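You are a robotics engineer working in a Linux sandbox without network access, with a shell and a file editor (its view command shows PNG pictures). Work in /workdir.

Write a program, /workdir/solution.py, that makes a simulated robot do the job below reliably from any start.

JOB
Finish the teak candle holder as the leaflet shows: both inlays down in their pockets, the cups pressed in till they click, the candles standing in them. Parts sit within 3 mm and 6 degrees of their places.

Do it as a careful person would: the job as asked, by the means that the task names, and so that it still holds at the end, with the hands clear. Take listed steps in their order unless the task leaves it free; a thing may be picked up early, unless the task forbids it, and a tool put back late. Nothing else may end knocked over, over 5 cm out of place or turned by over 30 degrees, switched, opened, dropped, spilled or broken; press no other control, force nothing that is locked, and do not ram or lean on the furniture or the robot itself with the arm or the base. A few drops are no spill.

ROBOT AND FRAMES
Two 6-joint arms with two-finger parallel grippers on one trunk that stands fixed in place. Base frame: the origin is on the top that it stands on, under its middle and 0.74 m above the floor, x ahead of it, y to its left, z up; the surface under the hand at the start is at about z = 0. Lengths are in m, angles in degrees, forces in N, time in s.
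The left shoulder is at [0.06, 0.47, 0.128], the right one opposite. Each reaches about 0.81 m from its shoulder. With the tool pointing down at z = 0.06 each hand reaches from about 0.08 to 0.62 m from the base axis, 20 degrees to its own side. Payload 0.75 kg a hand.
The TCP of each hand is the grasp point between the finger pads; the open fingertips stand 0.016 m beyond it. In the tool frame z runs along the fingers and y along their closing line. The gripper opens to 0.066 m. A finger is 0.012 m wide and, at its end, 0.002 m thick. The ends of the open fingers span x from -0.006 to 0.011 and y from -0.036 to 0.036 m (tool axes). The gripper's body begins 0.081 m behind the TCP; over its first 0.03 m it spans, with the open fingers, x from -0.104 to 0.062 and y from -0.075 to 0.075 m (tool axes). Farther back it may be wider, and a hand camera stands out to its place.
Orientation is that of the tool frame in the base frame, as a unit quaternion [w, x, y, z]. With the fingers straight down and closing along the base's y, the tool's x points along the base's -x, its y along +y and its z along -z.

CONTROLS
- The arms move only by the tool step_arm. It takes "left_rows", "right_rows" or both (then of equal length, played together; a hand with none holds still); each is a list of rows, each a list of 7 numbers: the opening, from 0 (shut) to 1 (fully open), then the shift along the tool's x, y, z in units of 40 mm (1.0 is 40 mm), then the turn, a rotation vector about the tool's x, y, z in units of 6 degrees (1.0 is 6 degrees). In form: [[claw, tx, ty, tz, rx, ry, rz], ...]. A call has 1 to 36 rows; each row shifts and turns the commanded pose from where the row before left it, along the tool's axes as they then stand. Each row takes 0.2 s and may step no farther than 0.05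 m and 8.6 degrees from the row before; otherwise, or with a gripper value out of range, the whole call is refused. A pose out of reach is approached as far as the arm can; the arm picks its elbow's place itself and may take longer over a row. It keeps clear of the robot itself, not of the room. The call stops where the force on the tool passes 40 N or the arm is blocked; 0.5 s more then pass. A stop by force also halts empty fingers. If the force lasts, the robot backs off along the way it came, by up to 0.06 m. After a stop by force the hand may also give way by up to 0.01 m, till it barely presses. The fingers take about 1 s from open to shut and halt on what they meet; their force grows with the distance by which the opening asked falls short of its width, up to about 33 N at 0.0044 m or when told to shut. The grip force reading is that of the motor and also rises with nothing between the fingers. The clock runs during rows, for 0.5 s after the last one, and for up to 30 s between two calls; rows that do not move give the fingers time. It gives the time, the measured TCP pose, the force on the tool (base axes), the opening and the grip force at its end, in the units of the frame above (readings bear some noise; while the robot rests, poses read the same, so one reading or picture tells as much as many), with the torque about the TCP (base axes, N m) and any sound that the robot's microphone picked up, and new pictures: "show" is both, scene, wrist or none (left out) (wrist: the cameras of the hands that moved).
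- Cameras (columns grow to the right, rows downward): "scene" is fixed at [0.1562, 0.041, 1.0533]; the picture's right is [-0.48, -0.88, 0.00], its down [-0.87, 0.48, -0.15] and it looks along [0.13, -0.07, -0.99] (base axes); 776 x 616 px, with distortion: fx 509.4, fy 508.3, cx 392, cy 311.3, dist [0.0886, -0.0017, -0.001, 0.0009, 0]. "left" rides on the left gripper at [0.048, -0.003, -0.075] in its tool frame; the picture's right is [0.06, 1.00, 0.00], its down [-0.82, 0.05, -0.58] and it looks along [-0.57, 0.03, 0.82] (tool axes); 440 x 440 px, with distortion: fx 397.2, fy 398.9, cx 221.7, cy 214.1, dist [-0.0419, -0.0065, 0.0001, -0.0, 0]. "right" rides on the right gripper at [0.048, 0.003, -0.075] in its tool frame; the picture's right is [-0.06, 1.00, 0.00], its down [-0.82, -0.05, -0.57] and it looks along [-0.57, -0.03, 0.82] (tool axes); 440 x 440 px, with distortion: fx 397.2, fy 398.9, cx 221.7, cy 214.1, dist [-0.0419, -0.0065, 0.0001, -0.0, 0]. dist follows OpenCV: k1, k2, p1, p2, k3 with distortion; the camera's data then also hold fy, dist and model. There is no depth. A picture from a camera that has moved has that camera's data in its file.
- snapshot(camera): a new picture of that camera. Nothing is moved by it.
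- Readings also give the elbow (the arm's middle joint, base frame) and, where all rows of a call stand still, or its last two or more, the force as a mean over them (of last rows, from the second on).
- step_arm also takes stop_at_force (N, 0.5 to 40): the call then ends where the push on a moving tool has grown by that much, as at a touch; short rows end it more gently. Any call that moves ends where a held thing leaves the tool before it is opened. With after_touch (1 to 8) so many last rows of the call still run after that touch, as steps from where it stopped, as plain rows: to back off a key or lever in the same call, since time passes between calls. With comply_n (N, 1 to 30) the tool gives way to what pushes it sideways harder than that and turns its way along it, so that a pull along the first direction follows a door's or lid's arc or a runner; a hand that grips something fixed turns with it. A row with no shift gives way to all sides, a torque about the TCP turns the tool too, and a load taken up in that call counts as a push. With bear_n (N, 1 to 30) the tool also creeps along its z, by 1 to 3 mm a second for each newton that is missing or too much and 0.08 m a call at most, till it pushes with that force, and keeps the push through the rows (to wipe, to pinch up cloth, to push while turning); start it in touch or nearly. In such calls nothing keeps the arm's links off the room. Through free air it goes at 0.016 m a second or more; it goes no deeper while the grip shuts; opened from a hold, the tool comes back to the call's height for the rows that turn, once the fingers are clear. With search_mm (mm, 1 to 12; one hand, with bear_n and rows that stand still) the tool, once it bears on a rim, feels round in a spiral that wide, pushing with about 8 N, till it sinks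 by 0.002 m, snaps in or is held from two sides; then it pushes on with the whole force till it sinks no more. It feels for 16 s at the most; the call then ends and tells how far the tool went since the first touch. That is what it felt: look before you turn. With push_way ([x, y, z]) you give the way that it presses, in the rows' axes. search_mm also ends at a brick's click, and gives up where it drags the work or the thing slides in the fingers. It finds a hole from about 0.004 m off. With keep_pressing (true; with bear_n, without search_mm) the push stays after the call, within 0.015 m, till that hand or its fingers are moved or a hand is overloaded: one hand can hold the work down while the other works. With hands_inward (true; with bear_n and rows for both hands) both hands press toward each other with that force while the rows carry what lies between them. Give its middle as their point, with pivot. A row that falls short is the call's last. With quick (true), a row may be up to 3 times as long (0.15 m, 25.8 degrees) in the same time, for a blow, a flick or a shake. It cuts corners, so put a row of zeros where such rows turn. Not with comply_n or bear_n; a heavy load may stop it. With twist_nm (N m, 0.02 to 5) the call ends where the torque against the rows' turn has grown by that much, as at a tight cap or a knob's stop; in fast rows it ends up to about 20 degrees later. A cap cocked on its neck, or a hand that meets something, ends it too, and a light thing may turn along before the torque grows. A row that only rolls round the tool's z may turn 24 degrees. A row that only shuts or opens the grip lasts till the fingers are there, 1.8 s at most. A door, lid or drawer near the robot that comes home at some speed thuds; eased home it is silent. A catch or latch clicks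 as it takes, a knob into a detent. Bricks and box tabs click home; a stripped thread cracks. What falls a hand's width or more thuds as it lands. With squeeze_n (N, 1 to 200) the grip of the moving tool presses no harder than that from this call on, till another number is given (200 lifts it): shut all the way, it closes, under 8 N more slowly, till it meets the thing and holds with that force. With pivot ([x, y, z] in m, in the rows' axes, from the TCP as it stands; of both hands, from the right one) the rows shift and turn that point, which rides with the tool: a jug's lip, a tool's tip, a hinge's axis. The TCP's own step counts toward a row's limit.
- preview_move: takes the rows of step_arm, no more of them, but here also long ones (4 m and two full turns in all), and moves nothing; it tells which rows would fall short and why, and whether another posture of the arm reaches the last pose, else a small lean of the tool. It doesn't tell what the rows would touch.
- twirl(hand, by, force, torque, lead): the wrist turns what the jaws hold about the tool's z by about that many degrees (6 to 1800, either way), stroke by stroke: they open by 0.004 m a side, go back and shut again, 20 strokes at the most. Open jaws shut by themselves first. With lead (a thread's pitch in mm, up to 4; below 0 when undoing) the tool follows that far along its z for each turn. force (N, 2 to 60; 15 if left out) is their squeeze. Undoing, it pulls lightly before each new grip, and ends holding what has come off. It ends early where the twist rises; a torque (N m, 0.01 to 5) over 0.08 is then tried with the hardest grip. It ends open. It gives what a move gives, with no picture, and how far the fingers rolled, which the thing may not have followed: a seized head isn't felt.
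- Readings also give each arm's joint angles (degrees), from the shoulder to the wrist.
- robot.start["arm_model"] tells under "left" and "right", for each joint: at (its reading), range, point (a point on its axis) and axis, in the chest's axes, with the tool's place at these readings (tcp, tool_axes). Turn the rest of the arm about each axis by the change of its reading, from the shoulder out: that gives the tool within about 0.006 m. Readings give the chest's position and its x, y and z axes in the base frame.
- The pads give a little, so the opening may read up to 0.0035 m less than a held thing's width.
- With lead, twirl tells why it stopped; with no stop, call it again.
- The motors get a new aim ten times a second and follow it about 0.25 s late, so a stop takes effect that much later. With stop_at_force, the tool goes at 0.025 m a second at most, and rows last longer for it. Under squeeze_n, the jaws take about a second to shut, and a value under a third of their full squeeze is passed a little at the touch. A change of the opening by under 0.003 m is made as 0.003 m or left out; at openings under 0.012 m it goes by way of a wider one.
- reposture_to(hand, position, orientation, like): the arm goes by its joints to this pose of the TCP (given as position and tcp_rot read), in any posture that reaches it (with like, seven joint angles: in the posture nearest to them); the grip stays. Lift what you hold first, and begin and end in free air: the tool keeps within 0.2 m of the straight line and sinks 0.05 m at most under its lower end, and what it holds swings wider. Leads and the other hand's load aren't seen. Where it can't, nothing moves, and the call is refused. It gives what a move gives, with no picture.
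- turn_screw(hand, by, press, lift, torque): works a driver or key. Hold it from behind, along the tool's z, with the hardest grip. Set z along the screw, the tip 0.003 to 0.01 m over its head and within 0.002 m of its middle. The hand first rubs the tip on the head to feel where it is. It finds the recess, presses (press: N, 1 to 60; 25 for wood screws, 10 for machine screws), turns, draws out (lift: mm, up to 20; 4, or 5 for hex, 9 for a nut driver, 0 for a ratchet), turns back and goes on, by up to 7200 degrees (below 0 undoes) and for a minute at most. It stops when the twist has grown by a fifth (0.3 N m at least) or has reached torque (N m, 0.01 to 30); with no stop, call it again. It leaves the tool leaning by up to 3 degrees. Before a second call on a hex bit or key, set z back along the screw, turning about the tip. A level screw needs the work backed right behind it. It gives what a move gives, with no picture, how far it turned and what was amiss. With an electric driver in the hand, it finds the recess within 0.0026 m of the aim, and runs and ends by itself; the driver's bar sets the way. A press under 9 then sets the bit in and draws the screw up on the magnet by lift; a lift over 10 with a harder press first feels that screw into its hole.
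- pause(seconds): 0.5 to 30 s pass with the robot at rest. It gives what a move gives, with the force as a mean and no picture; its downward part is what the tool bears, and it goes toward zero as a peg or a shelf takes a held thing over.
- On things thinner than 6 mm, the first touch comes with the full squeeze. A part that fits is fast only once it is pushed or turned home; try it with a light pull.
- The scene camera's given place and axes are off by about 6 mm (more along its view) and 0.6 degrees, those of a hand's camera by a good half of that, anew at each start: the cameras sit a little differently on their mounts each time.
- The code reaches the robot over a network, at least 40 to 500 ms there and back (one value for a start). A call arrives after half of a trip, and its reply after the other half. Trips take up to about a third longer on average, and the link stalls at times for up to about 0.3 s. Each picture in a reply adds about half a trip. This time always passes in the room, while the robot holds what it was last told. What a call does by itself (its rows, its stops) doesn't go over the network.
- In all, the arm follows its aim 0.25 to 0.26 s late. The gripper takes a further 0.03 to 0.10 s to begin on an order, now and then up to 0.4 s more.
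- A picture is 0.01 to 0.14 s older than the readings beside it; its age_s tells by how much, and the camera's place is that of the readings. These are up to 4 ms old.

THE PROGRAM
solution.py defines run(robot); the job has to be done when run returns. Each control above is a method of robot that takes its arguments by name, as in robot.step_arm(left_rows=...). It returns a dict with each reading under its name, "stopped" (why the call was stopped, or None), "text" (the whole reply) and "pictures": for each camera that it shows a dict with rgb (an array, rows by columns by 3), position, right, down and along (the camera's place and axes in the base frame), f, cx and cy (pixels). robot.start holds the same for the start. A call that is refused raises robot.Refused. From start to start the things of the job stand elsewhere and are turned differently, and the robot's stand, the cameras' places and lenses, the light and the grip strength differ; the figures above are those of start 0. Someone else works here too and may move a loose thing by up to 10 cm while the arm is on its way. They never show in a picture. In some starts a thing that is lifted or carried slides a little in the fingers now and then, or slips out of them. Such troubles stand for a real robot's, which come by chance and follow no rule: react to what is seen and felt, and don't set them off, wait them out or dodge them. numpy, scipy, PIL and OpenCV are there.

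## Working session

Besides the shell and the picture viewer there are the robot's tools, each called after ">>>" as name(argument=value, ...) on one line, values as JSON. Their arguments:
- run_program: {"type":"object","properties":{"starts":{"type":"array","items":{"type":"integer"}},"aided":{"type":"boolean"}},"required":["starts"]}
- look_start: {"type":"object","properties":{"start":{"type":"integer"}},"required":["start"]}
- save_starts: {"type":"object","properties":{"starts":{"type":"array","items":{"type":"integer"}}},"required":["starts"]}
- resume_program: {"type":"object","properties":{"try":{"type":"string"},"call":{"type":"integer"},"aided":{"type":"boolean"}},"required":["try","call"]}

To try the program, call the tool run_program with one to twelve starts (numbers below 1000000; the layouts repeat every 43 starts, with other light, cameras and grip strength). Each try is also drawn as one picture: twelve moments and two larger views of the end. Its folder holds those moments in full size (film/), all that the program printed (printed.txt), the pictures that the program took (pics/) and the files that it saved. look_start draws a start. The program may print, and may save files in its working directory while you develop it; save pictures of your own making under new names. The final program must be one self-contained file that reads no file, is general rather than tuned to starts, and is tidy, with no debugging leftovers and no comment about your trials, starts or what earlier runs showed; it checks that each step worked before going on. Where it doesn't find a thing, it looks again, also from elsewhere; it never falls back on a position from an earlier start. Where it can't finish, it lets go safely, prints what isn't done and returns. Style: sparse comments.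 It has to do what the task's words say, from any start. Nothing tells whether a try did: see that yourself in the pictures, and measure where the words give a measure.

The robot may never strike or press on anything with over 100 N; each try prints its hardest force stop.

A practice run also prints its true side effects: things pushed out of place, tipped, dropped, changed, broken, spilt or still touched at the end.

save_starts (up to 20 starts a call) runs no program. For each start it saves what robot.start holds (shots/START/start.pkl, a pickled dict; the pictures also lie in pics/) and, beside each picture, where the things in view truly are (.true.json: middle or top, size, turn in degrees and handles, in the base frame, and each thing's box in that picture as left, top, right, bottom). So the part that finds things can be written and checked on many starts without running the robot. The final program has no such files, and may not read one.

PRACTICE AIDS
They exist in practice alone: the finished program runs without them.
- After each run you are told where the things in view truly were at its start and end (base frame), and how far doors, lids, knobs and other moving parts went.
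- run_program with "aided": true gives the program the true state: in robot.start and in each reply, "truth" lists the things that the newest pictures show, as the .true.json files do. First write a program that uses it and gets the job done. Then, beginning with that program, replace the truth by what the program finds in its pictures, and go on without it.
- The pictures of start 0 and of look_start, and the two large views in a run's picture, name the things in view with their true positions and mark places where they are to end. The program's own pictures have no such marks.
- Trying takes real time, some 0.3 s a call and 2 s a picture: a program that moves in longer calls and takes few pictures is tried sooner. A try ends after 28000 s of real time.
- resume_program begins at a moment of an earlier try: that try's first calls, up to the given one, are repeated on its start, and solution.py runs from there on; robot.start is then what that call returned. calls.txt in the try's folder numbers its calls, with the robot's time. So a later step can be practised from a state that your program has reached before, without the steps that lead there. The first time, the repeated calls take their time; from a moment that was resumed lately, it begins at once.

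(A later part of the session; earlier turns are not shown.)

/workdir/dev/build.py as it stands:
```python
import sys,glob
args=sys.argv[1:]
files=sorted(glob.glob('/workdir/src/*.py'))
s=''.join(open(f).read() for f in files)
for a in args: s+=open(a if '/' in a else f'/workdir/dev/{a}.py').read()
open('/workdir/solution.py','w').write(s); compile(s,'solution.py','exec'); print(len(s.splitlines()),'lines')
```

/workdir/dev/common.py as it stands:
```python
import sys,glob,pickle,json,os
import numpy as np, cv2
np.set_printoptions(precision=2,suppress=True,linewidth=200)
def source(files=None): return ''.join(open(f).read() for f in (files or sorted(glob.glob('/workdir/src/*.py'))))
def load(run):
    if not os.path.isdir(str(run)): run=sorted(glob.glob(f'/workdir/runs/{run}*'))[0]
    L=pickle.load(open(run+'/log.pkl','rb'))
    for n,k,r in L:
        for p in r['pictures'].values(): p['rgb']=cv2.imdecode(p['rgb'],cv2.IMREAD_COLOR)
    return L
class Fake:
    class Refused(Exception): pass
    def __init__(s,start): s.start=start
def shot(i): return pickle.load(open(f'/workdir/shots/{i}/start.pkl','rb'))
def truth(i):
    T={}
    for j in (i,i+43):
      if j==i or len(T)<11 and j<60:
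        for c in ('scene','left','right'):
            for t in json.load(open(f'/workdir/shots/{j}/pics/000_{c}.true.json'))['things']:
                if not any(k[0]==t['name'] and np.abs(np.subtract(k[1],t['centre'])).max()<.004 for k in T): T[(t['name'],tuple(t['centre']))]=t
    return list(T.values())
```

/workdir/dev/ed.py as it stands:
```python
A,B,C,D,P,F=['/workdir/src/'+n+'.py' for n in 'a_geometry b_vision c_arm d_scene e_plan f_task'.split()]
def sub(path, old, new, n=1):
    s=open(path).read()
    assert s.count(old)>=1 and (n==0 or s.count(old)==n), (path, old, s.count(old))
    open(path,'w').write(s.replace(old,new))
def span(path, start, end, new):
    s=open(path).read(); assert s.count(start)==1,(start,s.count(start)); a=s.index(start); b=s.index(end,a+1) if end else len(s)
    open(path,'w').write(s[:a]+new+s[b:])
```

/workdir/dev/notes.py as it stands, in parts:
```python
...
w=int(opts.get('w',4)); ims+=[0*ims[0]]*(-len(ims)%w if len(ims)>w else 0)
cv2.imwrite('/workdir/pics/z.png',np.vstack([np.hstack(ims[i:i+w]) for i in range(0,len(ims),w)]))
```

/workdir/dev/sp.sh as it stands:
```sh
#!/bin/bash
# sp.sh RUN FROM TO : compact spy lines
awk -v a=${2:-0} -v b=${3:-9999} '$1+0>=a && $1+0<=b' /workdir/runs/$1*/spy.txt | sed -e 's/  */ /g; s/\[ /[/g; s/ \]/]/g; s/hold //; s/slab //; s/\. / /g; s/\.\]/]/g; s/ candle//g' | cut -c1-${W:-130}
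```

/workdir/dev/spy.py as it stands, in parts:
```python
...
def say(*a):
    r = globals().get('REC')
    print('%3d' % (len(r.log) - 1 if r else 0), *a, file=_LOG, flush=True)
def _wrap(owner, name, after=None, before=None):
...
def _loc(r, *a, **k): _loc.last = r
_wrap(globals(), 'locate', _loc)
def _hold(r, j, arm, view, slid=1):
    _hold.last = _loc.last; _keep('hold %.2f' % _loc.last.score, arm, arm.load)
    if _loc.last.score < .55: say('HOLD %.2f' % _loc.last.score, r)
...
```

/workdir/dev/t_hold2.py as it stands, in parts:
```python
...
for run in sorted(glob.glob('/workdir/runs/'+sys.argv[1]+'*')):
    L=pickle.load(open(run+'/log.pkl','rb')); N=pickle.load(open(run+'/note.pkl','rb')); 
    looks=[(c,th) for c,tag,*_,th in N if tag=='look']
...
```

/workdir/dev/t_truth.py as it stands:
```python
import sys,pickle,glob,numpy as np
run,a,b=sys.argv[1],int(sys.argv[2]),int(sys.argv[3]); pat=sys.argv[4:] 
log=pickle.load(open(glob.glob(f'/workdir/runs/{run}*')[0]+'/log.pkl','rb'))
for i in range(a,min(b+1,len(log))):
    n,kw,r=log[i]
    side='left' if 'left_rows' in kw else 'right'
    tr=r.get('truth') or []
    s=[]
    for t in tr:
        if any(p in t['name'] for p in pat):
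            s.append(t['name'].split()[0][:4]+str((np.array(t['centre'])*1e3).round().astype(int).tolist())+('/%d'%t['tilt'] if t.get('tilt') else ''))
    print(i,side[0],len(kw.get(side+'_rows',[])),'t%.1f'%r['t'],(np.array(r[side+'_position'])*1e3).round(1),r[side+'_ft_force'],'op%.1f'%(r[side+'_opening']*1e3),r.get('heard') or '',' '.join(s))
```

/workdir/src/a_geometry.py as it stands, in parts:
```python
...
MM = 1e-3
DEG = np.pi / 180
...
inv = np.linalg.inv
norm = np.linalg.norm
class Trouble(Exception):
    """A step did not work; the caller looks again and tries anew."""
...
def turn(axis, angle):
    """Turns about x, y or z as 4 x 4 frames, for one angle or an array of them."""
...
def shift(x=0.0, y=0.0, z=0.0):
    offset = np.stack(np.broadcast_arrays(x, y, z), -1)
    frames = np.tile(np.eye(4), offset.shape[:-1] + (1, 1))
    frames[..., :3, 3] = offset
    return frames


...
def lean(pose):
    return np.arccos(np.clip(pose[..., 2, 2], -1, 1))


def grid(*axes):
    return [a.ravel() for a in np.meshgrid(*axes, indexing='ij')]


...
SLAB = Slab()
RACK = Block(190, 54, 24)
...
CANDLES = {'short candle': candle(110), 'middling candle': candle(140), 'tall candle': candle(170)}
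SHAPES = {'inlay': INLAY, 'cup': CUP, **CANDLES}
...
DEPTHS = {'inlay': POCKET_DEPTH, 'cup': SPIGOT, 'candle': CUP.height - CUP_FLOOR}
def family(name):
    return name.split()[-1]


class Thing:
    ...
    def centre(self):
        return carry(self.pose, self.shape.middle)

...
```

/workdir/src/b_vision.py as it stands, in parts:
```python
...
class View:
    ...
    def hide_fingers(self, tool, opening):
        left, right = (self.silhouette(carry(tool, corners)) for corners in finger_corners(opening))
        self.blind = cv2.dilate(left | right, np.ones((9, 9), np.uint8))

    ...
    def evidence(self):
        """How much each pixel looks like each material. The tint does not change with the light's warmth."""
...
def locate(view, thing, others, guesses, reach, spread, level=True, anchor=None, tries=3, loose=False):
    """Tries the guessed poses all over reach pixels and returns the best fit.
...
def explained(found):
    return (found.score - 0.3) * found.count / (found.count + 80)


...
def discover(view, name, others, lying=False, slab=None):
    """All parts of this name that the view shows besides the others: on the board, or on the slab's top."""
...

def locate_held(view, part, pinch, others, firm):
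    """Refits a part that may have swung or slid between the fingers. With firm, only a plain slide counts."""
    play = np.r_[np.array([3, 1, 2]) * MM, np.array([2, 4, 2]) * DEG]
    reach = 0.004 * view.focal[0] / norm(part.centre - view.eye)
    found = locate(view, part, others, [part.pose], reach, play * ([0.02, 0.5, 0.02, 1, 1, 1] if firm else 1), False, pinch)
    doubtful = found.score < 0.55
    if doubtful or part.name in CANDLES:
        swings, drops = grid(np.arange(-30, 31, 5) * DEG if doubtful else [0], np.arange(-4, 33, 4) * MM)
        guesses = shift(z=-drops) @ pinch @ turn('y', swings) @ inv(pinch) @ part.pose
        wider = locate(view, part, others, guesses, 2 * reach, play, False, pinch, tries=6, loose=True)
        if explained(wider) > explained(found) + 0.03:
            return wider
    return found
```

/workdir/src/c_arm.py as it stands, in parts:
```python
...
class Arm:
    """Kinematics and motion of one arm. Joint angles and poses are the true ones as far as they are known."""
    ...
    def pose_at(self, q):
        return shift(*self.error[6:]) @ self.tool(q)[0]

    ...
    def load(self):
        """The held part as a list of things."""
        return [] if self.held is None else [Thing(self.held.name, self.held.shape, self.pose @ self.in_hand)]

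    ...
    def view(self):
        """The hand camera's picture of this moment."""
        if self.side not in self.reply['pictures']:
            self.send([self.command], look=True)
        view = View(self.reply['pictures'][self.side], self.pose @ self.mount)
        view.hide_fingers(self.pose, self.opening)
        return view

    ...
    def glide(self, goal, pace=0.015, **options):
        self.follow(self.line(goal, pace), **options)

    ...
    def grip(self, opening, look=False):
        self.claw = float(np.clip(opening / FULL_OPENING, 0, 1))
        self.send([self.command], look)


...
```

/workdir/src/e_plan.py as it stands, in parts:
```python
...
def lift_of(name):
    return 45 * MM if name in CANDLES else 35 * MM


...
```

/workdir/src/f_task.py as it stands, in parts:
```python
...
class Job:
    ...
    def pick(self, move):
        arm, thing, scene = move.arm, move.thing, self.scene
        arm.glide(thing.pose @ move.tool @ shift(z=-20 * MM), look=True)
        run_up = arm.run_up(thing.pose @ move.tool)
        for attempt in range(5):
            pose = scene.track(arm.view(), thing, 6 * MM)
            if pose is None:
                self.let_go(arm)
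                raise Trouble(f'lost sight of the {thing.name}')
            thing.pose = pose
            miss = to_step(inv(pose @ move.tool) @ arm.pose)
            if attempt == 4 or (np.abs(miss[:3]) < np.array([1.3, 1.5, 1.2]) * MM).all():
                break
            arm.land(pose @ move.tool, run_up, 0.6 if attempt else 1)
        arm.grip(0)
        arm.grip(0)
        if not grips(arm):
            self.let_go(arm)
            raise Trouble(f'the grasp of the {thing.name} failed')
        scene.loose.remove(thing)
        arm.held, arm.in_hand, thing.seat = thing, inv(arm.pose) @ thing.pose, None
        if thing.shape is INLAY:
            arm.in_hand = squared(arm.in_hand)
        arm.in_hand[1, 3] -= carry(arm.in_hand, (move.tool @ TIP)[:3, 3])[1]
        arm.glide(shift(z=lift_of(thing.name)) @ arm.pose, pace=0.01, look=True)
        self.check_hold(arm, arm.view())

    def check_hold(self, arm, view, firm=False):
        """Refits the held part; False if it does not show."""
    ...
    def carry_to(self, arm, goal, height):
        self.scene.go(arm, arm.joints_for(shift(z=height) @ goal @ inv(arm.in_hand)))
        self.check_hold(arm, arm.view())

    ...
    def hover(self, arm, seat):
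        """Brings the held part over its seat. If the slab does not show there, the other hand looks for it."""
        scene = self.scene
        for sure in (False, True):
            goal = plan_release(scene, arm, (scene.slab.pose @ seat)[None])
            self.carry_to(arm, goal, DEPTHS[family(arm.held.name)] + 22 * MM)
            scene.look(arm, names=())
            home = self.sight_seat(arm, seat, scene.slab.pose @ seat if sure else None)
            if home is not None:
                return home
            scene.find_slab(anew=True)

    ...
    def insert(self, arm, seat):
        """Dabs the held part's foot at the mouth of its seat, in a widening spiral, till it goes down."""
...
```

```bash
cd /workdir && python3 - <<'EOF'
import sys; sys.path.insert(0,'dev')
from ed import *
span(B,"def locate_held(",None,'''def locate_held(view, part, pinch, others, firm):
    """Refits a part that may have swung or slid between the fingers. With firm, only an obvious slide counts."""
    play = np.r_[np.array([3, 1, 2]) * MM, np.array([2, 4, 2]) * DEG]
    reach = 0.004 * view.focal[0] / norm(part.centre - view.eye)
    spread = play * [0.02, 0.5, 0.02, 1, 1, 1] if firm else play
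    found = locate(view, part, others, [part.pose], reach, spread, False, pinch)
    if found.score < 0.55 or part.name in CANDLES:
        swings, drops = grid(np.arange(-30, 31, 5) * DEG if found.score < 0.55 else [0],
                             np.arange(-4, 33 if part.name in CANDLES else 13, 4) * MM)
        guesses = shift(z=-drops) @ pinch @ turn('y', swings) @ inv(pinch) @ part.pose
        wider = locate(view, part, others, guesses, 2 * reach, play, False, pinch, tries=6, loose=True)
        if explained(wider) > explained(found) + 0.03:
            return wider
    return found
''')
sub(F,"""        arm.glide(shift(z=lift_of(thing.name)) @ arm.pose, pace=0.01, look=True)
        self.check_hold(arm, arm.view())

""","""        self.lift(arm, thing.centre[2] + lift_of(thing.name))

    def lift(self, arm, height):
        for _ in range(3):
            arm.glide(shift(z=height - arm.load[0].centre[2]) @ arm.pose, pace=0.01, look=True)
            self.check_hold(arm, arm.view())
            if arm.load[0].centre[2] > height - 12 * MM:
                break

""")
sub(F,"self.carry_to(arm, goal, DEPTHS[family(arm.held.name)] + 22 * MM)","self.carry_to(arm, goal, DEPTHS[family(arm.held.name)] + lift_of(arm.held.name) - 12 * MM)")
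sub('/workdir/dev/spy.py',"def _hold(r, j, arm, view, slid=1):\n    _hold.last = _loc.last;","_wrap(globals(), 'locate_held', _loc)\ndef _hold(r, j, arm, view, firm=0):\n    _hold.last = _loc.last;")
EOF
cat > dev/drop.py <<'EOF'


# ======== dev: rehearse recovery by letting a part go in mid-carry
_follow = Arm.follow
_DROPS = {}
def _dropping(arm, path, look=False, free=True, extra=()):
    if not _DROPS:
        rng = np.random.default_rng(int(abs(arm.robot.start['left_ft_force'][0] * 1e3 + arm.robot.start['right_ft_force'][1] * 1e5 + arm.robot.start['left_position'][0] * 1e4)))
        _DROPS.update(n=0, plan=DROP_PLAN(rng)); say('DROP PLAN', _DROPS['plan'])
    if arm.held is not None and sys._getframe(1).f_code.co_name == 'travel' and arm.held.name in _DROPS['plan']:
        share = _DROPS['plan'].pop(arm.held.name)
        poses = arm.pose_at(np.array(path))[:, :3, 3]
        way = np.r_[0, np.cumsum(norm(np.diff(poses, axis=0), axis=1))]
        k = max(1, int(np.searchsorted(way, share * way[-1])))
        _follow(arm, path[:k + 1], False, False)
        say('DROPPING', arm.held.name, arm.load[0].centre * 1e3)
        arm.grip(arm.opening + 0.008); arm.grip(0); arm.grip(0)
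        raise Trouble('rehearsed slip')
    return _follow(arm, path, look, free, extra)
Arm.follow = _dropping
import sys
def DROP_PLAN(rng):
    return {str(rng.choice(['inlay', 'cup'])): float(rng.choice([.5, .85, .93, .97])), str(rng.choice(list(CANDLES))): float(rng.choice([.05, .2, .5, .8, .97]))}
EOF
python3 dev/build.py spy drop shim; cat dev/shim.py | tail -25; cat src/a_geometry.py | sed -n 1,30p
```

```text
2024 lines
# ======== dev shim
import pickle as _pk, traceback as _tb, time as _time
class _Rec:
    def __init__(s, robot):
        s._r = robot; s.start = robot.start; s.Refused = robot.Refused; s.log = []; s._keep('start', {}, robot.start)
    def _keep(s, name, kw, r):
        c = dict(r); c.pop('text', None) if name == 'start' else None
        c['pictures'] = {k: {**p, 'rgb': cv2.imencode('.png', np.ascontiguousarray(p['rgb']))[1]} for k, p in r.get('pictures', {}).items()}
        s.log.append((name, kw, c))
    def __getattr__(s, name):
        def f(**kw):
            r = getattr(s._r, name)(**kw); s._keep(name, kw, r); return r
        return f
_run = run
def run(robot):
    rec = _Rec(robot); t0 = _time.time(); c0 = _time.process_time()
    globals()['REC'] = rec
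    try:
        _run(rec)
    except Exception:
        print('CRASH', _tb.format_exc()[-160:]); open('spy.txt', 'a').write(_tb.format_exc())
    finally:
        _pk.dump(rec.log, open('log.pkl', 'wb'))
        if 'NOTE' in globals(): _pk.dump(NOTE, open('note.pkl', 'wb'))
        print('wall %.0f cpu %.0f pics %d' % (_time.time() - t0, _time.process_time() - c0, sum(len(e[2]['pictures']) for e in rec.log)))
"""Assembles the teak candle holder: two inlays, three cups, three candles.

The arms' readings are too rough for the fits, so every pick and insertion is steered by fitting edge
models of the parts and of the slab to the hand cameras' pictures. Lengths are in m, angles in radians.
"""
import itertools
import re
from collections import Counter, namedtuple
from contextlib import suppress
from functools import cached_property

import cv2
import numpy as np
from scipy.spatial.transform import Rotation

MM = 1e-3
DEG = np.pi / 180
UP = np.array([0.0, 0.0, 1.0])
BOARD_Z = 9 * MM
SLAB_Z = 99 * MM
inv = np.linalg.inv
norm = np.linalg.norm


class Trouble(Exception):
    """A step did not work; the caller looks again and tries anew."""


# ---------------------------------------------------------------- frames
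```

>>> run_program(starts=[172,176,177,181,183,185,187,196], aided=true)

```text
start 172: the program ran to its end; ended at 542 s after 192 calls; force stops 0; side effects: none; picture: runs/026_start172/film.png
truly, at the start (base frame, m): teak slab middle [0.333, -0.075, 0.054], turned -88.0 degrees; butterfly inlay middle [0.391, 0.224, 0.021], turned -140.0 degrees; butterfly inlay middle [0.234, 0.199, 0.021], turned 41.0 degrees; short candle middle [0.362, -0.344, 0.064], turned -88.0 degrees; middling candle middle [0.364, -0.409, 0.079], turned -88.0 degrees; tall candle middle [0.36, -0.279, 0.094], turned -88.0 degrees; brass candle cup middle [0.442, -0.003, 0.028], turned -58.0 degrees; brass candle cup middle [0.194, 0.03, 0.028], turned -95.0 degrees; brass candle cup middle [0.355, 0.296, 0.028], turned 46.0 degrees; candle work board middle [0.353, -0.074, 0.017], turned -88.0 degrees; candle holder leaflet middle [0.661, -0.09, 0.133], turned -92.0 degrees
truly, at the end (base frame, m): teak slab middle [0.333, -0.074, 0.054], turned -88.0 degrees; butterfly inlay middle [0.332, -0.027, 0.099], turned 92.0 degrees; butterfly inlay middle [0.335, -0.122, 0.099], turned 92.0 degrees; short candle middle [0.37, -0.057, 0.154], turned -144.0 degrees; middling candle middle [0.333, -0.075, 0.157], turned -48.0 degrees; tall candle middle [0.336, -0.169, 0.172], turned -79.0 degrees; brass candle cup middle [0.333, -0.074, 0.1], turned -117.0 degrees; brass candle cup middle [0.336, -0.169, 0.1], turned 160.0 degrees; brass candle cup middle [0.33, 0.021, 0.1], turned 0.0 degrees
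Setback: rehearsed slip
Setback: rehearsed slip
Setback: the short candle is not where it was
Setback: the short candle is not where it was
Setback: the short candle is not where it was
Setback: the short candle is out of reach
Setback: the short candle is out of reach
Setback: the short candle is out of reach
Setback: the short candle is out of reach
Setback: the short candle is out of reach
Setback: the short candle is out of reach
Not in place: 1 x short candle
wall 766 cpu 147 pics 103

start 176: the program ran to its end; ended at 420 s after 110 calls; force stops 2, the hardest at 42 N; side effects: none; picture: runs/026_start176/film.png
truly, at the start (base frame, m): teak slab middle [0.413, -0.016, 0.054], turned 122.0 degrees; butterfly inlay middle [0.334, 0.293, 0.021], turned 52.0 degrees; butterfly inlay middle [0.217, 0.306, 0.021], turned 110.0 degrees; short candle middle [0.347, -0.274, 0.064], turned -92.0 degrees; middling candle middle [0.345, -0.339, 0.079], turned -92.0 degrees; tall candle middle [0.349, -0.209, 0.094], turned -92.0 degrees; brass candle cup middle [0.231, 0.133, 0.028], turned 123.0 degrees; brass candle cup middle [0.468, 0.241, 0.028], turned -149.0 degrees; brass candle cup middle [0.364, 0.382, 0.028], turned 64.0 degrees; candle work board middle [0.356, -0.004, 0.017], turned -92.0 degrees; candle holder leaflet middle [0.662, -0.015, 0.133], turned -90.0 degrees
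truly, at the end (base frame, m): teak slab middle [0.423, -0.03, 0.054], turned 123.0 degrees; butterfly inlay middle [0.369, 0.035, 0.111], turned 160.0 degrees; butterfly inlay middle [0.399, 0.007, 0.108], turned 123.0 degrees; short candle middle [0.347, -0.274, 0.064], turned -92.0 degrees; middling candle middle [0.345, -0.339, 0.079], turned -92.0 degrees; tall candle middle [0.35, -0.209, 0.094], turned -92.0 degrees; brass candle cup middle [0.231, 0.133, 0.028], turned 123.0 degrees; brass candle cup middle [0.468, 0.241, 0.028], turned -149.0 degrees; brass candle cup middle [0.364, 0.382, 0.028], turned 64.0 degrees
Setback: the inlay does not sit right
Setback: the inlay is not where it was
Setback: the inlay is not where it was
Setback: the left arm was stopped: stopped in row 19 (left hand): the force on the tool passed its limit at 40 N (the readings are from after the stop); the commanded pose is now the measured one
Setback: the left arm was stopped: stopped in row 3 (left hand): the force on the tool passed its limit at 42 N (the readings are from after the stop); the commanded pose is now the measured one
Setback: the inlay does not sit right
Setback: the inlay is not where it was
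Setback: the inlay is not where it was
Setback: the inlay is not where it was
Not in place: 2 x inlay, 3 x cup, 1 x tall candle, 1 x middling candle, 1 x short candle
wall 639 cpu 148 pics 68

start 177: the program ran to its end; ended at 666 s after 227 calls; force stops 0; side effects: none; picture: runs/026_start177/film.png
truly, at the start (base frame, m): teak slab middle [0.303, -0.072, 0.054], turned -9.0 degrees; butterfly inlay middle [0.207, 0.205, 0.021], turned -170.0 degrees; butterfly inlay middle [0.281, 0.299, 0.021], turned -45.0 degrees; short candle middle [0.376, -0.294, 0.064], turned -88.0 degrees; middling candle middle [0.378, -0.359, 0.079], turned -88.0 degrees; tall candle middle [0.374, -0.229, 0.094], turned -88.0 degrees; brass candle cup middle [0.434, 0.263, 0.028], turned 105.0 degrees; brass candle cup middle [0.354, 0.275, 0.028], turned 49.0 degrees; brass candle cup middle [0.339, 0.115, 0.028], turned 10.0 degrees; candle work board middle [0.368, -0.024, 0.017], turned -88.0 degrees; candle holder leaflet middle [0.665, 0.003, 0.133], turned -90.0 degrees
truly, at the end (base frame, m): teak slab middle [0.303, -0.072, 0.054], turned -9.0 degrees; butterfly inlay middle [0.35, -0.079, 0.099], turned 171.0 degrees; butterfly inlay middle [0.256, -0.064, 0.099], turned -9.0 degrees; short candle middle [0.209, -0.056, 0.142], turned -42.0 degrees; middling candle middle [0.303, -0.072, 0.157], turned -57.0 degrees; tall candle middle [0.397, -0.087, 0.172], turned -81.0 degrees; brass candle cup middle [0.303, -0.072, 0.1], turned 64.0 degrees; brass candle cup middle [0.209, -0.056, 0.1], turned -11.0 degrees; brass candle cup middle [0.396, -0.087, 0.1], turned 50.0 degrees
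Setback: rehearsed slip
Setback: the cup is not where it was
Setback: the tall candle does not sit right
Setback: the tall candle is not where it was
The candle holder is finished.
wall 909 cpu 166 pics 127

start 181: the program ran to its end; ended at 737 s after 229 calls; force stops 0; side effects: none; picture: runs/026_start181/film.png
truly, at the start (base frame, m): teak slab middle [0.46, -0.062, 0.054], turned 111.0 degrees; butterfly inlay middle [0.465, 0.263, 0.021], turned 151.0 degrees; butterfly inlay middle [0.206, 0.234, 0.021], turned 162.0 degrees; short candle middle [0.373, -0.337, 0.064], turned -89.0 degrees; middling candle middle [0.374, -0.402, 0.079], turned -89.0 degrees; tall candle middle [0.372, -0.272, 0.094], turned -89.0 degrees; brass candle cup middle [0.226, -0.177, 0.028], turned -178.0 degrees; brass candle cup middle [0.447, 0.15, 0.028], turned 7.0 degrees; brass candle cup middle [0.212, 0.158, 0.028], turned -91.0 degrees; candle work board middle [0.369, -0.067, 0.017], turned -89.0 degrees; candle holder leaflet middle [0.668, -0.029, 0.133], turned -90.0 degrees
truly, at the end (base frame, m): teak slab middle [0.46, -0.063, 0.054], turned 111.0 degrees; butterfly inlay middle [0.442, -0.019, 0.099], turned 111.0 degrees; butterfly inlay middle [0.477, -0.108, 0.099], turned 111.0 degrees; short candle middle [0.426, 0.026, 0.142], turned -163.0 degrees; middling candle middle [0.46, -0.063, 0.157], turned -129.0 degrees; tall candle middle [0.552, -0.069, 0.011], turned -179.0 degrees; brass candle cup middle [0.494, -0.152, 0.1], turned -156.0 degrees; brass candle cup middle [0.46, -0.063, 0.1], turned -20.0 degrees; brass candle cup middle [0.426, 0.026, 0.1], turned -103.0 degrees
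Setback: the inlay does not sit right
Setback: the inlay is not where it was
Setback: the tall candle does not sit right
Setback: the tall candle is not where it was
Setback: the tall candle is out of reach
Setback: the tall candle is out of reach
Setback: the tall candle is out of reach
Setback: the tall candle is out of reach
Setback: the tall candle is out of reach
Setback: the tall candle is out of reach
Setback: the tall candle is out of reach
Not in place: 1 x tall candle
wall 1080 cpu 285 pics 128

start 183: the program ran to its end; ended at 481 s after 194 calls; force stops 0; side effects: none; picture: runs/026_start183/film.png
truly, at the start (base frame, m): teak slab middle [0.309, 0.028, 0.054], turned 57.0 degrees; butterfly inlay middle [0.481, 0.059, 0.021], turned -95.0 degrees; butterfly inlay middle [0.239, 0.304, 0.021], turned -75.0 degrees; short candle middle [0.373, -0.253, 0.064], turned -90.0 degrees; middling candle middle [0.374, -0.318, 0.079], turned -90.0 degrees; tall candle middle [0.373, -0.188, 0.094], turned -90.0 degrees; brass candle cup middle [0.336, 0.206, 0.028], turned -112.0 degrees; brass candle cup middle [0.407, 0.23, 0.028], turned 14.0 degrees; brass candle cup middle [0.398, 0.355, 0.028], turned 46.0 degrees; candle work board middle [0.372, 0.017, 0.017], turned -90.0 degrees; candle holder leaflet middle [0.662, 0.035, 0.133], turned -90.0 degrees
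truly, at the end (base frame, m): teak slab middle [0.308, 0.029, 0.054], turned 56.0 degrees; butterfly inlay middle [0.282, -0.01, 0.099], turned -124.0 degrees; butterfly inlay middle [0.334, 0.068, 0.099], turned -124.0 degrees; short candle middle [0.361, 0.108, 0.142], turned -12.0 degrees; middling candle middle [0.308, 0.029, 0.157], turned 167.0 degrees; tall candle middle [0.255, -0.049, 0.172], turned -8.0 degrees; brass candle cup middle [0.254, -0.049, 0.1], turned -110.0 degrees; brass candle cup middle [0.308, 0.029, 0.1], turned -15.0 degrees; brass candle cup middle [0.361, 0.108, 0.1], turned 38.0 degrees
Setback: lost sight of the inlay
Setback: the inlay is not where it was
Setback: rehearsed slip
The candle holder is finished.
wall 702 cpu 101 pics 99

start 185: the program ran to its end; ended at 864 s after 247 calls; force stops 0; side effects: none; picture: runs/026_start185/film.png
truly, at the start (base frame, m): teak slab middle [0.349, -0.047, 0.054], turned -89.0 degrees; butterfly inlay middle [0.439, 0.268, 0.021], turned -15.0 degrees; butterfly inlay middle [0.202, 0.243, 0.021], turned -97.0 degrees; short candle middle [0.374, -0.317, 0.064], turned -89.0 degrees; middling candle middle [0.376, -0.382, 0.079], turned -89.0 degrees; tall candle middle [0.373, -0.252, 0.094], turned -89.0 degrees; brass candle cup middle [0.458, -0.056, 0.028], turned 85.0 degrees; brass candle cup middle [0.454, 0.091, 0.028], turned 35.0 degrees; brass candle cup middle [0.332, 0.261, 0.028], turned 59.0 degrees; candle work board middle [0.369, -0.047, 0.017], turned -89.0 degrees; candle holder leaflet middle [0.662, -0.027, 0.133], turned -90.0 degrees
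truly, at the end (base frame, m): teak slab middle [0.349, -0.047, 0.054], turned -89.0 degrees; butterfly inlay middle [0.348, 0.001, 0.099], turned -89.0 degrees; butterfly inlay middle [0.349, -0.095, 0.099], turned 91.0 degrees; short candle middle [0.347, 0.048, 0.142], turned 65.0 degrees; middling candle middle [0.348, -0.047, 0.157], turned -69.0 degrees; tall candle middle [0.35, -0.142, 0.172], turned -78.0 degrees; brass candle cup middle [0.351, -0.142, 0.1], turned -31.0 degrees; brass candle cup middle [0.349, -0.047, 0.1], turned 117.0 degrees; brass candle cup middle [0.347, 0.048, 0.1], turned -4.0 degrees
Setback: the cup does not sit right
Setback: the cup is not where it was
Setback: the cup is not where it was
Setback: the cup is not where it was
Setback: the cup is not where it was
Setback: the cup is not where it was
Setback: lost sight of the cup
Setback: rehearsed slip
Setback: the short candle is out of reach
Setback: the short candle is out of reach
The candle holder is finished.
wall 1133 cpu 221 pics 138

start 187: the program ran to its end; ended at 683 s after 227 calls; force stops 0; side effects: none; picture: runs/026_start187/film.png
truly, at the start (base frame, m): teak slab middle [0.457, -0.198, 0.054], turned -89.0 degrees; butterfly inlay middle [0.444, 0.34, 0.021], turned -162.0 degrees; butterfly inlay middle [0.314, 0.26, 0.021], turned 30.0 degrees; short candle middle [0.372, -0.285, 0.064], turned -90.0 degrees; middling candle middle [0.372, -0.35, 0.079], turned -90.0 degrees; tall candle middle [0.372, -0.22, 0.094], turned -90.0 degrees; brass candle cup middle [0.289, 0.098, 0.028], turned -46.0 degrees; brass candle cup middle [0.471, 0.052, 0.028], turned -28.0 degrees; brass candle cup middle [0.337, 0.376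, 0.028], turned -120.0 degrees; candle work board middle [0.372, -0.015, 0.017], turned -90.0 degrees; candle holder leaflet middle [0.666, -0.056, 0.133], turned -91.0 degrees
truly, at the end (base frame, m): teak slab middle [0.457, -0.198, 0.054], turned -89.0 degrees; butterfly inlay middle [0.456, -0.15, 0.099], turned -89.0 degrees; butterfly inlay middle [0.458, -0.245, 0.099], turned -89.0 degrees; short candle middle [0.455, -0.103, 0.142], turned 71.0 degrees; middling candle middle [0.457, -0.198, 0.157], turned -78.0 degrees; tall candle middle [0.459, -0.293, 0.172], turned -106.0 degrees; brass candle cup middle [0.459, -0.293, 0.1], turned -76.0 degrees; brass candle cup middle [0.455, -0.103, 0.1], turned -88.0 degrees; brass candle cup middle [0.457, -0.198, 0.1], turned 175.0 degrees
Setback: rehearsed slip
Setback: rehearsed slip
The candle holder is finished.
wall 947 cpu 174 pics 119

start 196: the program ran to its end; ended at 1085 s after 487 calls; force stops 8, the hardest at 49 N; side effects: none; picture: runs/026_start196/film.png
truly, at the start (base frame, m): teak slab middle [0.451, -0.012, 0.054], turned -80.0 degrees; butterfly inlay middle [0.239, 0.163, 0.021], turned 45.0 degrees; butterfly inlay middle [0.265, 0.27, 0.021], turned -178.0 degrees; short candle middle [0.349, -0.337, 0.064], turned -90.0 degrees; middling candle middle [0.349, -0.402, 0.079], turned -90.0 degrees; tall candle middle [0.348, -0.272, 0.094], turned -90.0 degrees; brass candle cup middle [0.347, -0.052, 0.028], turned -66.0 degrees; brass candle cup middle [0.413, 0.303, 0.028], turned 82.0 degrees; brass candle cup middle [0.354, 0.3, 0.028], turned 94.0 degrees; candle work board middle [0.347, -0.067, 0.017], turned -90.0 degrees; candle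 holder leaflet middle [0.643, -0.061, 0.133], turned -88.0 degrees
truly, at the end (base frame, m): teak slab middle [0.452, -0.012, 0.054], turned -80.0 degrees; butterfly inlay middle [0.461, -0.059, 0.099], turned 100.0 degrees; butterfly inlay middle [0.443, 0.034, 0.099], turned 100.0 degrees; short candle middle [0.432, 0.083, 0.132], turned -68.0 degrees; middling candle middle [0.452, -0.012, 0.157], turned -139.0 degrees; tall candle middle [0.468, -0.106, 0.172], turned 58.0 degrees; brass candle cup middle [0.469, -0.106, 0.1], turned -85.0 degrees; brass candle cup middle [0.452, -0.012, 0.1], turned 52.0 degrees; brass candle cup middle [0.402, 0.101, 0.116], turned 30.0 degrees
Setback: the cup does not sit right
Setback: the cup does not go in
Setback: the left arm was stopped: stopped in row 8 (left hand): the force on the tool passed its limit at 40 N (the readings are from after the stop); the commanded pose is now the measured one
Setback: the short candle does not sit right
Setback: the short candle does not sit right
Setback: the short candle does not sit right
Setback: the short candle does not sit right
Setback: the short candle does not sit right
Setback: the short candle does not sit right
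Setback: the short candle does not sit right
Setback: the short candle does not sit right
Setback: the short candle does not sit right
Not in place: 1 x short candle
wall 1565 cpu 186 pics 219
```

```bash
cd /workdir; cat > dev/t_slips.py <<'EOF'
import sys,pickle,glob,numpy as np
for run in sorted(sum([glob.glob(f'/workdir/runs/{r}_*') for r in sys.argv[1:]],[])):
    try: L=pickle.load(open(run+'/log.pkl','rb'))
    except Exception: continue
    t0=None
    for i,(n,k,r) in enumerate(L):
        for side in ('left','right'):
            rows=k.get(side+'_rows')
            if not rows: continue
            if rows[-1][0]>0: t0=None; continue
            op,f=r[side+'_opening'],r[side+'_finger_force']
            if t0 is None: t0=(i,r['t'],np.array(r[side+'_position'])); continue
            if r['stopped'] and 'left the' in r['stopped'] or (op>.005 and f<15):
                print(run[-12:],i,'calls since grip',i-t0[0],'dt %.1f'%(r['t']-t0[1]),'moved',((np.array(r[side+'_position'])-t0[2])*1e3).round(),'op %.1f F %.1f'%(op*1e3,f),(r['stopped'] or '')[:22],len(rows))
EOF
python3 dev/t_slips.py 011 013 020 021 022 024 025 026; grep -h DROP runs/026*/spy.txt
```

```text
/021_start89 91 calls since grip 3 dt 5.7 moved [ -2. -18. 141.] op 0.0 F 22.7 stopped in row 4 (righ 17
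022_start100 33 calls since grip 2 dt 2.4 moved [ 1.  2. 38.] op 47.7 F 0.2  5
022_start102 136 calls since grip 2 dt 2.6 moved [ 1.  1. 46.] op 20.9 F 0.0  6
025_start165 120 calls since grip 2 dt 2.8 moved [-2. -1. 45.] op 20.9 F 1.0  6
025_start167 93 calls since grip 2 dt 2.8 moved [ 0.  1. 31.] op 0.0 F 25.9 stopped in row 5 (righ 5
  0 DROP PLAN {'cup': 0.5, 'short candle': 0.8}
 64 DROPPING cup [234.5  20.2 165.3]
140 DROPPING short candle [356.  -53.9 216.9]
  0 DROP PLAN {'inlay': 0.93, 'middling candle': 0.97}
 17 DROPPING inlay [385.3  30.5 147.8]
  0 DROP PLAN {'inlay': 0.85, 'tall candle': 0.97}
 21 DROPPING inlay [279.2 -35.4 161. ]
154 DROPPING tall candle [399.5 -91.  237.9]
  0 DROP PLAN {'inlay': 0.93, 'tall candle': 0.97}
 23 DROPPING inlay [447.  -17.4 147.6]
198 DROPPING tall candle [ 499.5 -157.8  235.7]
  0 DROP PLAN {'inlay': 0.93, 'middling candle': 0.8}
 26 DROPPING inlay [336.3  67.  148.1]
149 DROPPING middling candle [379.4 -23.5 227.1]
  0 DROP PLAN {'cup': 0.97, 'short candle': 0.2}
 69 DROPPING cup [342.8  45.1 148.5]
179 DROPPING short candle [ 428.  -273.6  150. ]
  0 DROP PLAN {'inlay': 0.5, 'short candle': 0.5}
 17 DROPPING inlay [347.7 108.4 170.8]
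165 DROPPING short candle [ 436.6 -224.8  260.7]
  0 DROP PLAN {'cup': 0.97, 'short candle': 0.97}
 52 DROPPING cup [439.2  81.4 152.2]
219 DROPPING short candle [440.6  77.7 209. ]
```

```bash
cd /workdir && cat > dev/ends.py <<'EOF'
import sys,glob,cv2,numpy as np
ims=[]
for a in sys.argv[1:]:
    d=glob.glob(f'/workdir/runs/{a}*')[0]; im=cv2.imread(d+'/film.png')[600:1000,68:572]
    f=sorted(glob.glob(d+'/film/*'))[-1]; im=cv2.imread(f); h,w=im.shape[:2]
    im=im[int(h*.15):int(h*.75),int(w*.2):int(w*.85)]; im=cv2.resize(im,(560,410),interpolation=cv2.INTER_CUBIC)
    im=np.clip(im*(110/np.median(im)),0,255).astype(np.uint8)
    cv2.putText(im,a,(5,15),0,.5,(0,255,255),1); ims.append(im)
while len(ims)%3 and len(ims)>3: ims.append(0*ims[0])
cv2.imwrite('/workdir/pics/z.png',np.vstack([np.hstack(ims[i:i+3]) for i in range(0,len(ims),3)]))
EOF
python3 dev/ends.py 026_start172 026_start176 026_start181
```

```text
(no output)
```

View /workdir/pics/z.png

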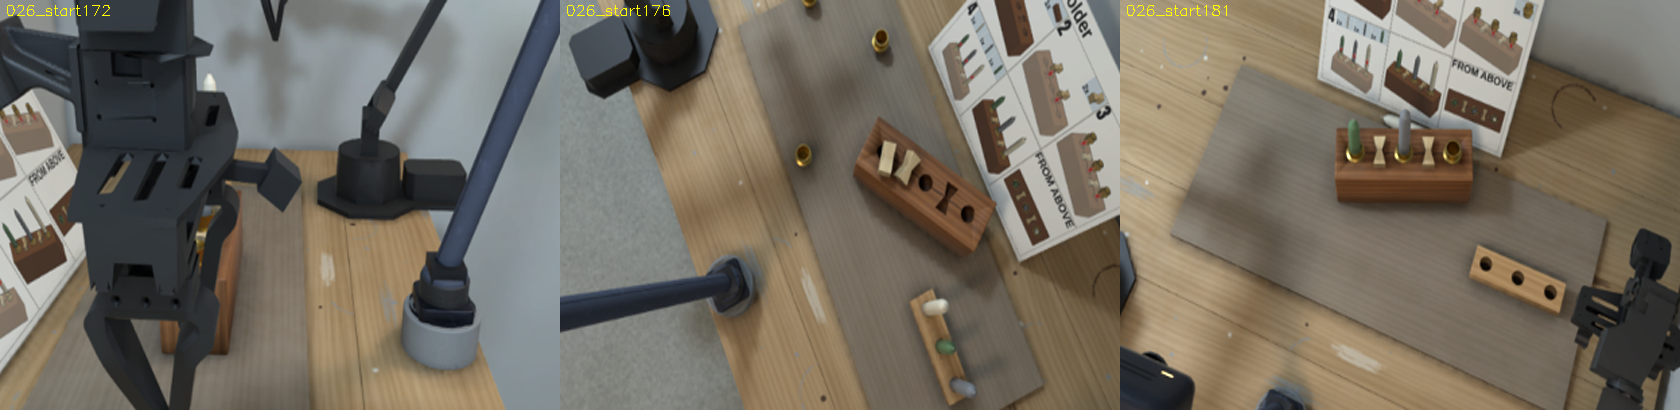

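```bash
cd /workdir && W=120 dev/sp.sh 026_start196 50 150 | grep -v "peck\|  see\| see " | head -50; python3 dev/t_truth.py 026_start196 52 66 cup | cut -c1-150 | awk 'NR%3==0'
```

```text
 51 picked open 26.1 F 26.4 off [0.9 0.1 1.4 -0 0.5 -0.1]
 52 DROPPING cup [439.2 81.4 152.2]
 55 TROUBLE insert rehearsed slip
 58 seated cup True
 58 TROUBLE confirm the cup does not sit right
 58 plan cup [356.1 301.5 27.5] lean 1 left tilt 5 final 0 cost 0.1
 59 inspect cup [357.2 301.4 26.7] lean 0
 59 plan cup [357.2 301.4 26.7] lean 0 left tilt 5 final 0 cost 0.1
 60 inspect cup [356.4 301.5 27.8] lean 1
 65 picked open 26.7 F 26.8 off [-0.5 0.1 1.1 -0.3 0.2 0.2]
103 TROUBLE insert the cup does not go in
107 TROUBLE send the left arm was stopped: stopped in row 8 (left hand): the force on the tool passed its limit at 40 N 
114 plan cup [235 160 27.5] lean 0 left tilt 5 final 0 cost 0.1
115 inspect cup [232.5 164.2 27] lean 0
115 plan cup [232.5 164.2 27] lean 0 left tilt 5 final 0 cost 0.1
116 inspect cup [232.1 164.9 28.3] lean 0
122 picked open 26.1 F 26.3 off [-0.1 0.1 0.2 0.1 -0 -0.4]
54 l 1 t173.6 [438.5  82.  170.3] [5.5, -6.2, 2.0] op0.0  bras[347, -52, 28] bras[435, 81, 100] bras[354, 301, 28]
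57 l 1 t177.0 [438.4  82.1 170.3] [-4.7, 4.0, -2.3] op49.8  bras[347, -52, 28] bras[435, 81, 100] bras[354, 301, 28]
60 l 5 t186.4 [353.  302.4  98.8] [-5.6, 1.4, -0.6] op49.8  bras[347, -52, 28] bras[435, 81, 100] bras[354, 301, 28]
63 l 1 t191.9 [356.8 301.1  49. ] [0.3, 1.6, 5.3] op26.7  bras[347, -52, 28] bras[435, 81, 100] bras[354, 300, 28]
66 l 14 t197.9 [439.1  81.6 159.1] [12.3, -11.3, 4.3] op25.7  bras[347, -52, 28] bras[435, 81, 100] bras[436, 81, 137]
```

```bash
cd /workdir && W=120 dev/sp.sh 026_start176 17 110 | grep -v " see " | head -60
```

```text
 17 DROPPING inlay [385.3 30.5 147.8]
 20 TROUBLE insert rehearsed slip
 23 seated inlay False
 24 seated inlay False
 25 seated inlay False
 25 TROUBLE confirm the inlay does not sit right
 25 plan inlay [388.1 25.2 99] lean 0 left tilt 10 final 0 cost 0.1
 26 lose inlay [388.1 25.2 99]
 26 TROUBLE inspect the inlay is not where it was
 34 plan inlay [332.7 291.5 19.4] lean 5 left tilt 10 final 0 cost 0.3
 36 inspect inlay [334.8 295.1 21.2] lean 1
 36 plan inlay [334.8 295.1 21.2] lean 1 left tilt 10 final 0 cost 0.4
 37 track failed
 37 lose inlay [334.8 295.1 21.2]
 37 TROUBLE inspect the inlay is not where it was
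 45 plan inlay [393.9 326.2 19.9] lean 5 left tilt 20 final 0 cost 1.1
 47 inspect inlay [395.1 330.3 21.2] lean 1
 47 plan inlay [395.1 330.3 21.2] lean 1 left tilt 20 final 0 cost 1.0
 48 inspect inlay [395.1 329.6 20.9] lean 1
 53 picked open 46.8 F 33.1 off [-0.1 0 0.7 0.2 -0.5 0]
 56 peck [3.6 3.3 29.9 0.6 -2.3 0.1] Fz 29.9
 58 peck [-4.3 3.5 23.8 0.5 -0.7 0.5] Fz 28.1
 60 TEXT ['left hand out of reach, approached as far as the arm can: row 5 (row 5: the arm is stretched; short by 0.009 
 60 peck [-6.6 3.4 29.8 1 -4.8 0.7] Fz 13.0
 62 peck [-60.1 -11.3 8.9 0.1 -2.3 -0.4] Fz 9.7
 63 low [-62.5 -12.8 9.1 -0.1 -1.8 0.6] Fz 6.3
 65 peck [-62.7 -7.4 6.8 0.5 -1.1 0.4] Fz 12.1
 66 low [-64.5 -7.9 7.1 0.2 -1.2 -0.1] Fz 0.7
 68 peck [-66.8 -4.5 3.9 0.6 -0.3 0.2] Fz 13.5
 69 low [-68.9 -5.5 4.3 -0.1 -0.2 -0.6] Fz 6.0
 70 TEXT ['left hand out of reach, approached as far as the arm can: row 1 (row 1: joint 5 at its end (1 is at the shoul
 71 TROUBLE send the left arm was stopped: stopped in row 19 (left hand): the force on the tool passed its limit at 40 N
 72 TEXT ['left hand out of reach, approached as far as the arm can: row 1 (row 1: joint 5 at its end (1 is at the shoul
 74 TROUBLE send the left arm was stopped: stopped in row 3 (left hand): the force on the tool passed its limit at 42 N 
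 81 plan inlay [315 240 21] lean 0 left tilt 10 final 0 cost 0.1
 82 inspect inlay [307.3 247 21] lean 1
 82 plan inlay [307.3 247 21] lean 1 left tilt 10 final 0 cost 0.1
 83 inspect inlay [307 247.4 20.7] lean 1
 89 picked open 46.8 F 33.1 off [0.6 0.1 -0.4 -0 0.4 0.2]
 92 peck [-1.2 -1.8 27 0.3 -0.8 -0.4] Fz 29.7
 94 peck [-17.5 -2.6 8.4 -0.3 1.7 0.1] Fz 20.7
 95 low [-17.9 -2 8.2 0.3 0.1 -0] Fz 18.5
 97 peck [-10.4 2.3 -13 -0.1 4.3 0.1] Fz 33.2
 98 low [-13.5 2.6 -13.4 0 2.5 -0.1] Fz 9.4
101 seated inlay False
102 seated inlay False
103 seated inlay False
103 TROUBLE confirm the inlay does not sit right
103 plan inlay [398.6 12.2 99] lean 0 left tilt 15 final 0 cost 0.3
104 lose inlay [400.9 6.9 106.9]
104 TROUBLE inspect the inlay is not where it was
106 inspect inlay [370.5 35.7 110.1] lean 89
107 lose inlay [400.7 7.3 107.2]
107 TROUBLE inspect the inlay is not where it was
109 lose inlay [400.9 7.7 107.1]
109 TROUBLE inspect the inlay is not where it was
```

```bash
cd /workdir && sed -n '/^class Thing/,$p' src/a_geometry.py; cat > dev/t_top.py <<'EOF'
import sys,time; sys.path.insert(0,'/workdir/dev')
from common import *
exec(source())
np.set_printoptions(precision=1,suppress=True,linewidth=200)
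run=glob.glob('/workdir/runs/'+sys.argv[1]+'*')[0]; a,b=int(sys.argv[2]),int(sys.argv[3]); name=sys.argv[4]
L=pickle.load(open(run+'/log.pkl','rb')); N=pickle.load(open(run+'/note.pkl','rb')); ims=[]
SH=dict(SHAPES,slab=SLAB,rack=RACK)
_id=identify
def identify(view,name,place,others,lying=False,expected=False):
    r=_id(view,name,place,others,lying,expected); print('     id at',place*1e3,'->',r[0] and (r[0].centre*1e3,round(lean(r[0].pose)/DEG)),'%.2f'%r[1]); return r
for call,tag,side,pose,mount,opening,things in N:
    if tag!='look' or not a<=call<=b: continue
    p=dict(L[call][2]['pictures'][side]); p['rgb']=cv2.imdecode(p['rgb'],cv2.IMREAD_COLOR)
    v=View(p,pose@mount); v.hide_fingers(pose,opening)
    T=[Thing(n,SH[n],q) for n,q in things if not (n==name and len(sys.argv)>5)]; slab=[t for t in T if t.name=='slab'][0]
    print(call); f=discover(v,name,T,name in CANDLES,slab)
    im=np.hstack([p['rgb'][...,::-1],np.dstack([v.evidence[name]*255]*3).astype(np.uint8)])[::-1,::-1].copy(); cv2.putText(im,str(call),(5,20),0,.7,(0,255,255),2); ims.append(cv2.resize(im,None,fx=.55,fy=.55))
while len(ims)%4: ims.append(0*ims[0])
cv2.imwrite('/workdir/pics/z.png',np.vstack([np.hstack(ims[i:i+4]) for i in range(0,len(ims),4)]))
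EOF
python3 dev/t_top.py 026_start176 24 34 inlay x
```

```text
class Thing:
    def __init__(self, name, shape, pose):
        self.name, self.shape, self.pose = name, shape, pose
        self.rank = 0.0
        self.seat = None

    @property
    def centre(self):
        return carry(self.pose, self.shape.middle)

    @property
    def ground(self):
        """The place under the part; on the slab, as much higher as the slab is."""
        lowest = carry(self.pose, self.shape.hull)[:, 2].min()
        return np.r_[self.centre[:2], min(lowest, SLAB_Z) - 6 * MM if lowest > SLAB_Z / 2 else 0]

    def distance(self, points):
        return self.shape.distance(carry(inv(self.pose), points))
24
     id at [384.  27.  93.] -> (array([389.1,  44.2, 107.9]), 89) 0.16
     id at [405.  36.  93.] -> (array([389.3,  44. , 107.6]), 89) 0.16
     id at [375.   6.  93.] -> None 0.00
25
     id at [387.  27.  93.] -> (array([388.5,  44.2, 109.2]), 91) 0.18
     id at [366.  18.  93.] -> (array([369.5,  31. , 108.4]), 89) 0.14
     id at [408.  36.  93.] -> (array([388.6,  44.2, 109.1]), 91) 0.18
     id at [ 474. -123.   93.] -> None 0.00
26
     id at [387.  27.  93.] -> (array([389.3,  43.5, 107.8]), 88) 0.16
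     id at [366.  18.  93.] -> (array([370.1,  31.5, 108.9]), 92) 0.16
     id at [408.  36.  93.] -> (array([389.5,  43.4, 107.6]), 88) 0.16
     id at [ 459. -129.   93.] -> None 0.14
27
     id at [384.  24.  93.] -> (array([389.2,  25.3, 108.6]), 100) 0.27
     id at [405.  33.  93.] -> (array([386.7,  24.1, 109.4]), 99) 0.26
     id at [363.  15.  93.] -> None 0.00
28
29
30
31
     id at [387.  27.  93.] -> (array([386.9,  23.4, 110.6]), 20) 0.27
     id at [402.  45.  93.] -> (array([387. ,  23.8, 111.1]), 20) 0.27
     id at [372.   9.  93.] -> (array([384.8,  18.7, 108.3]), 90) 0.21
32
34
```

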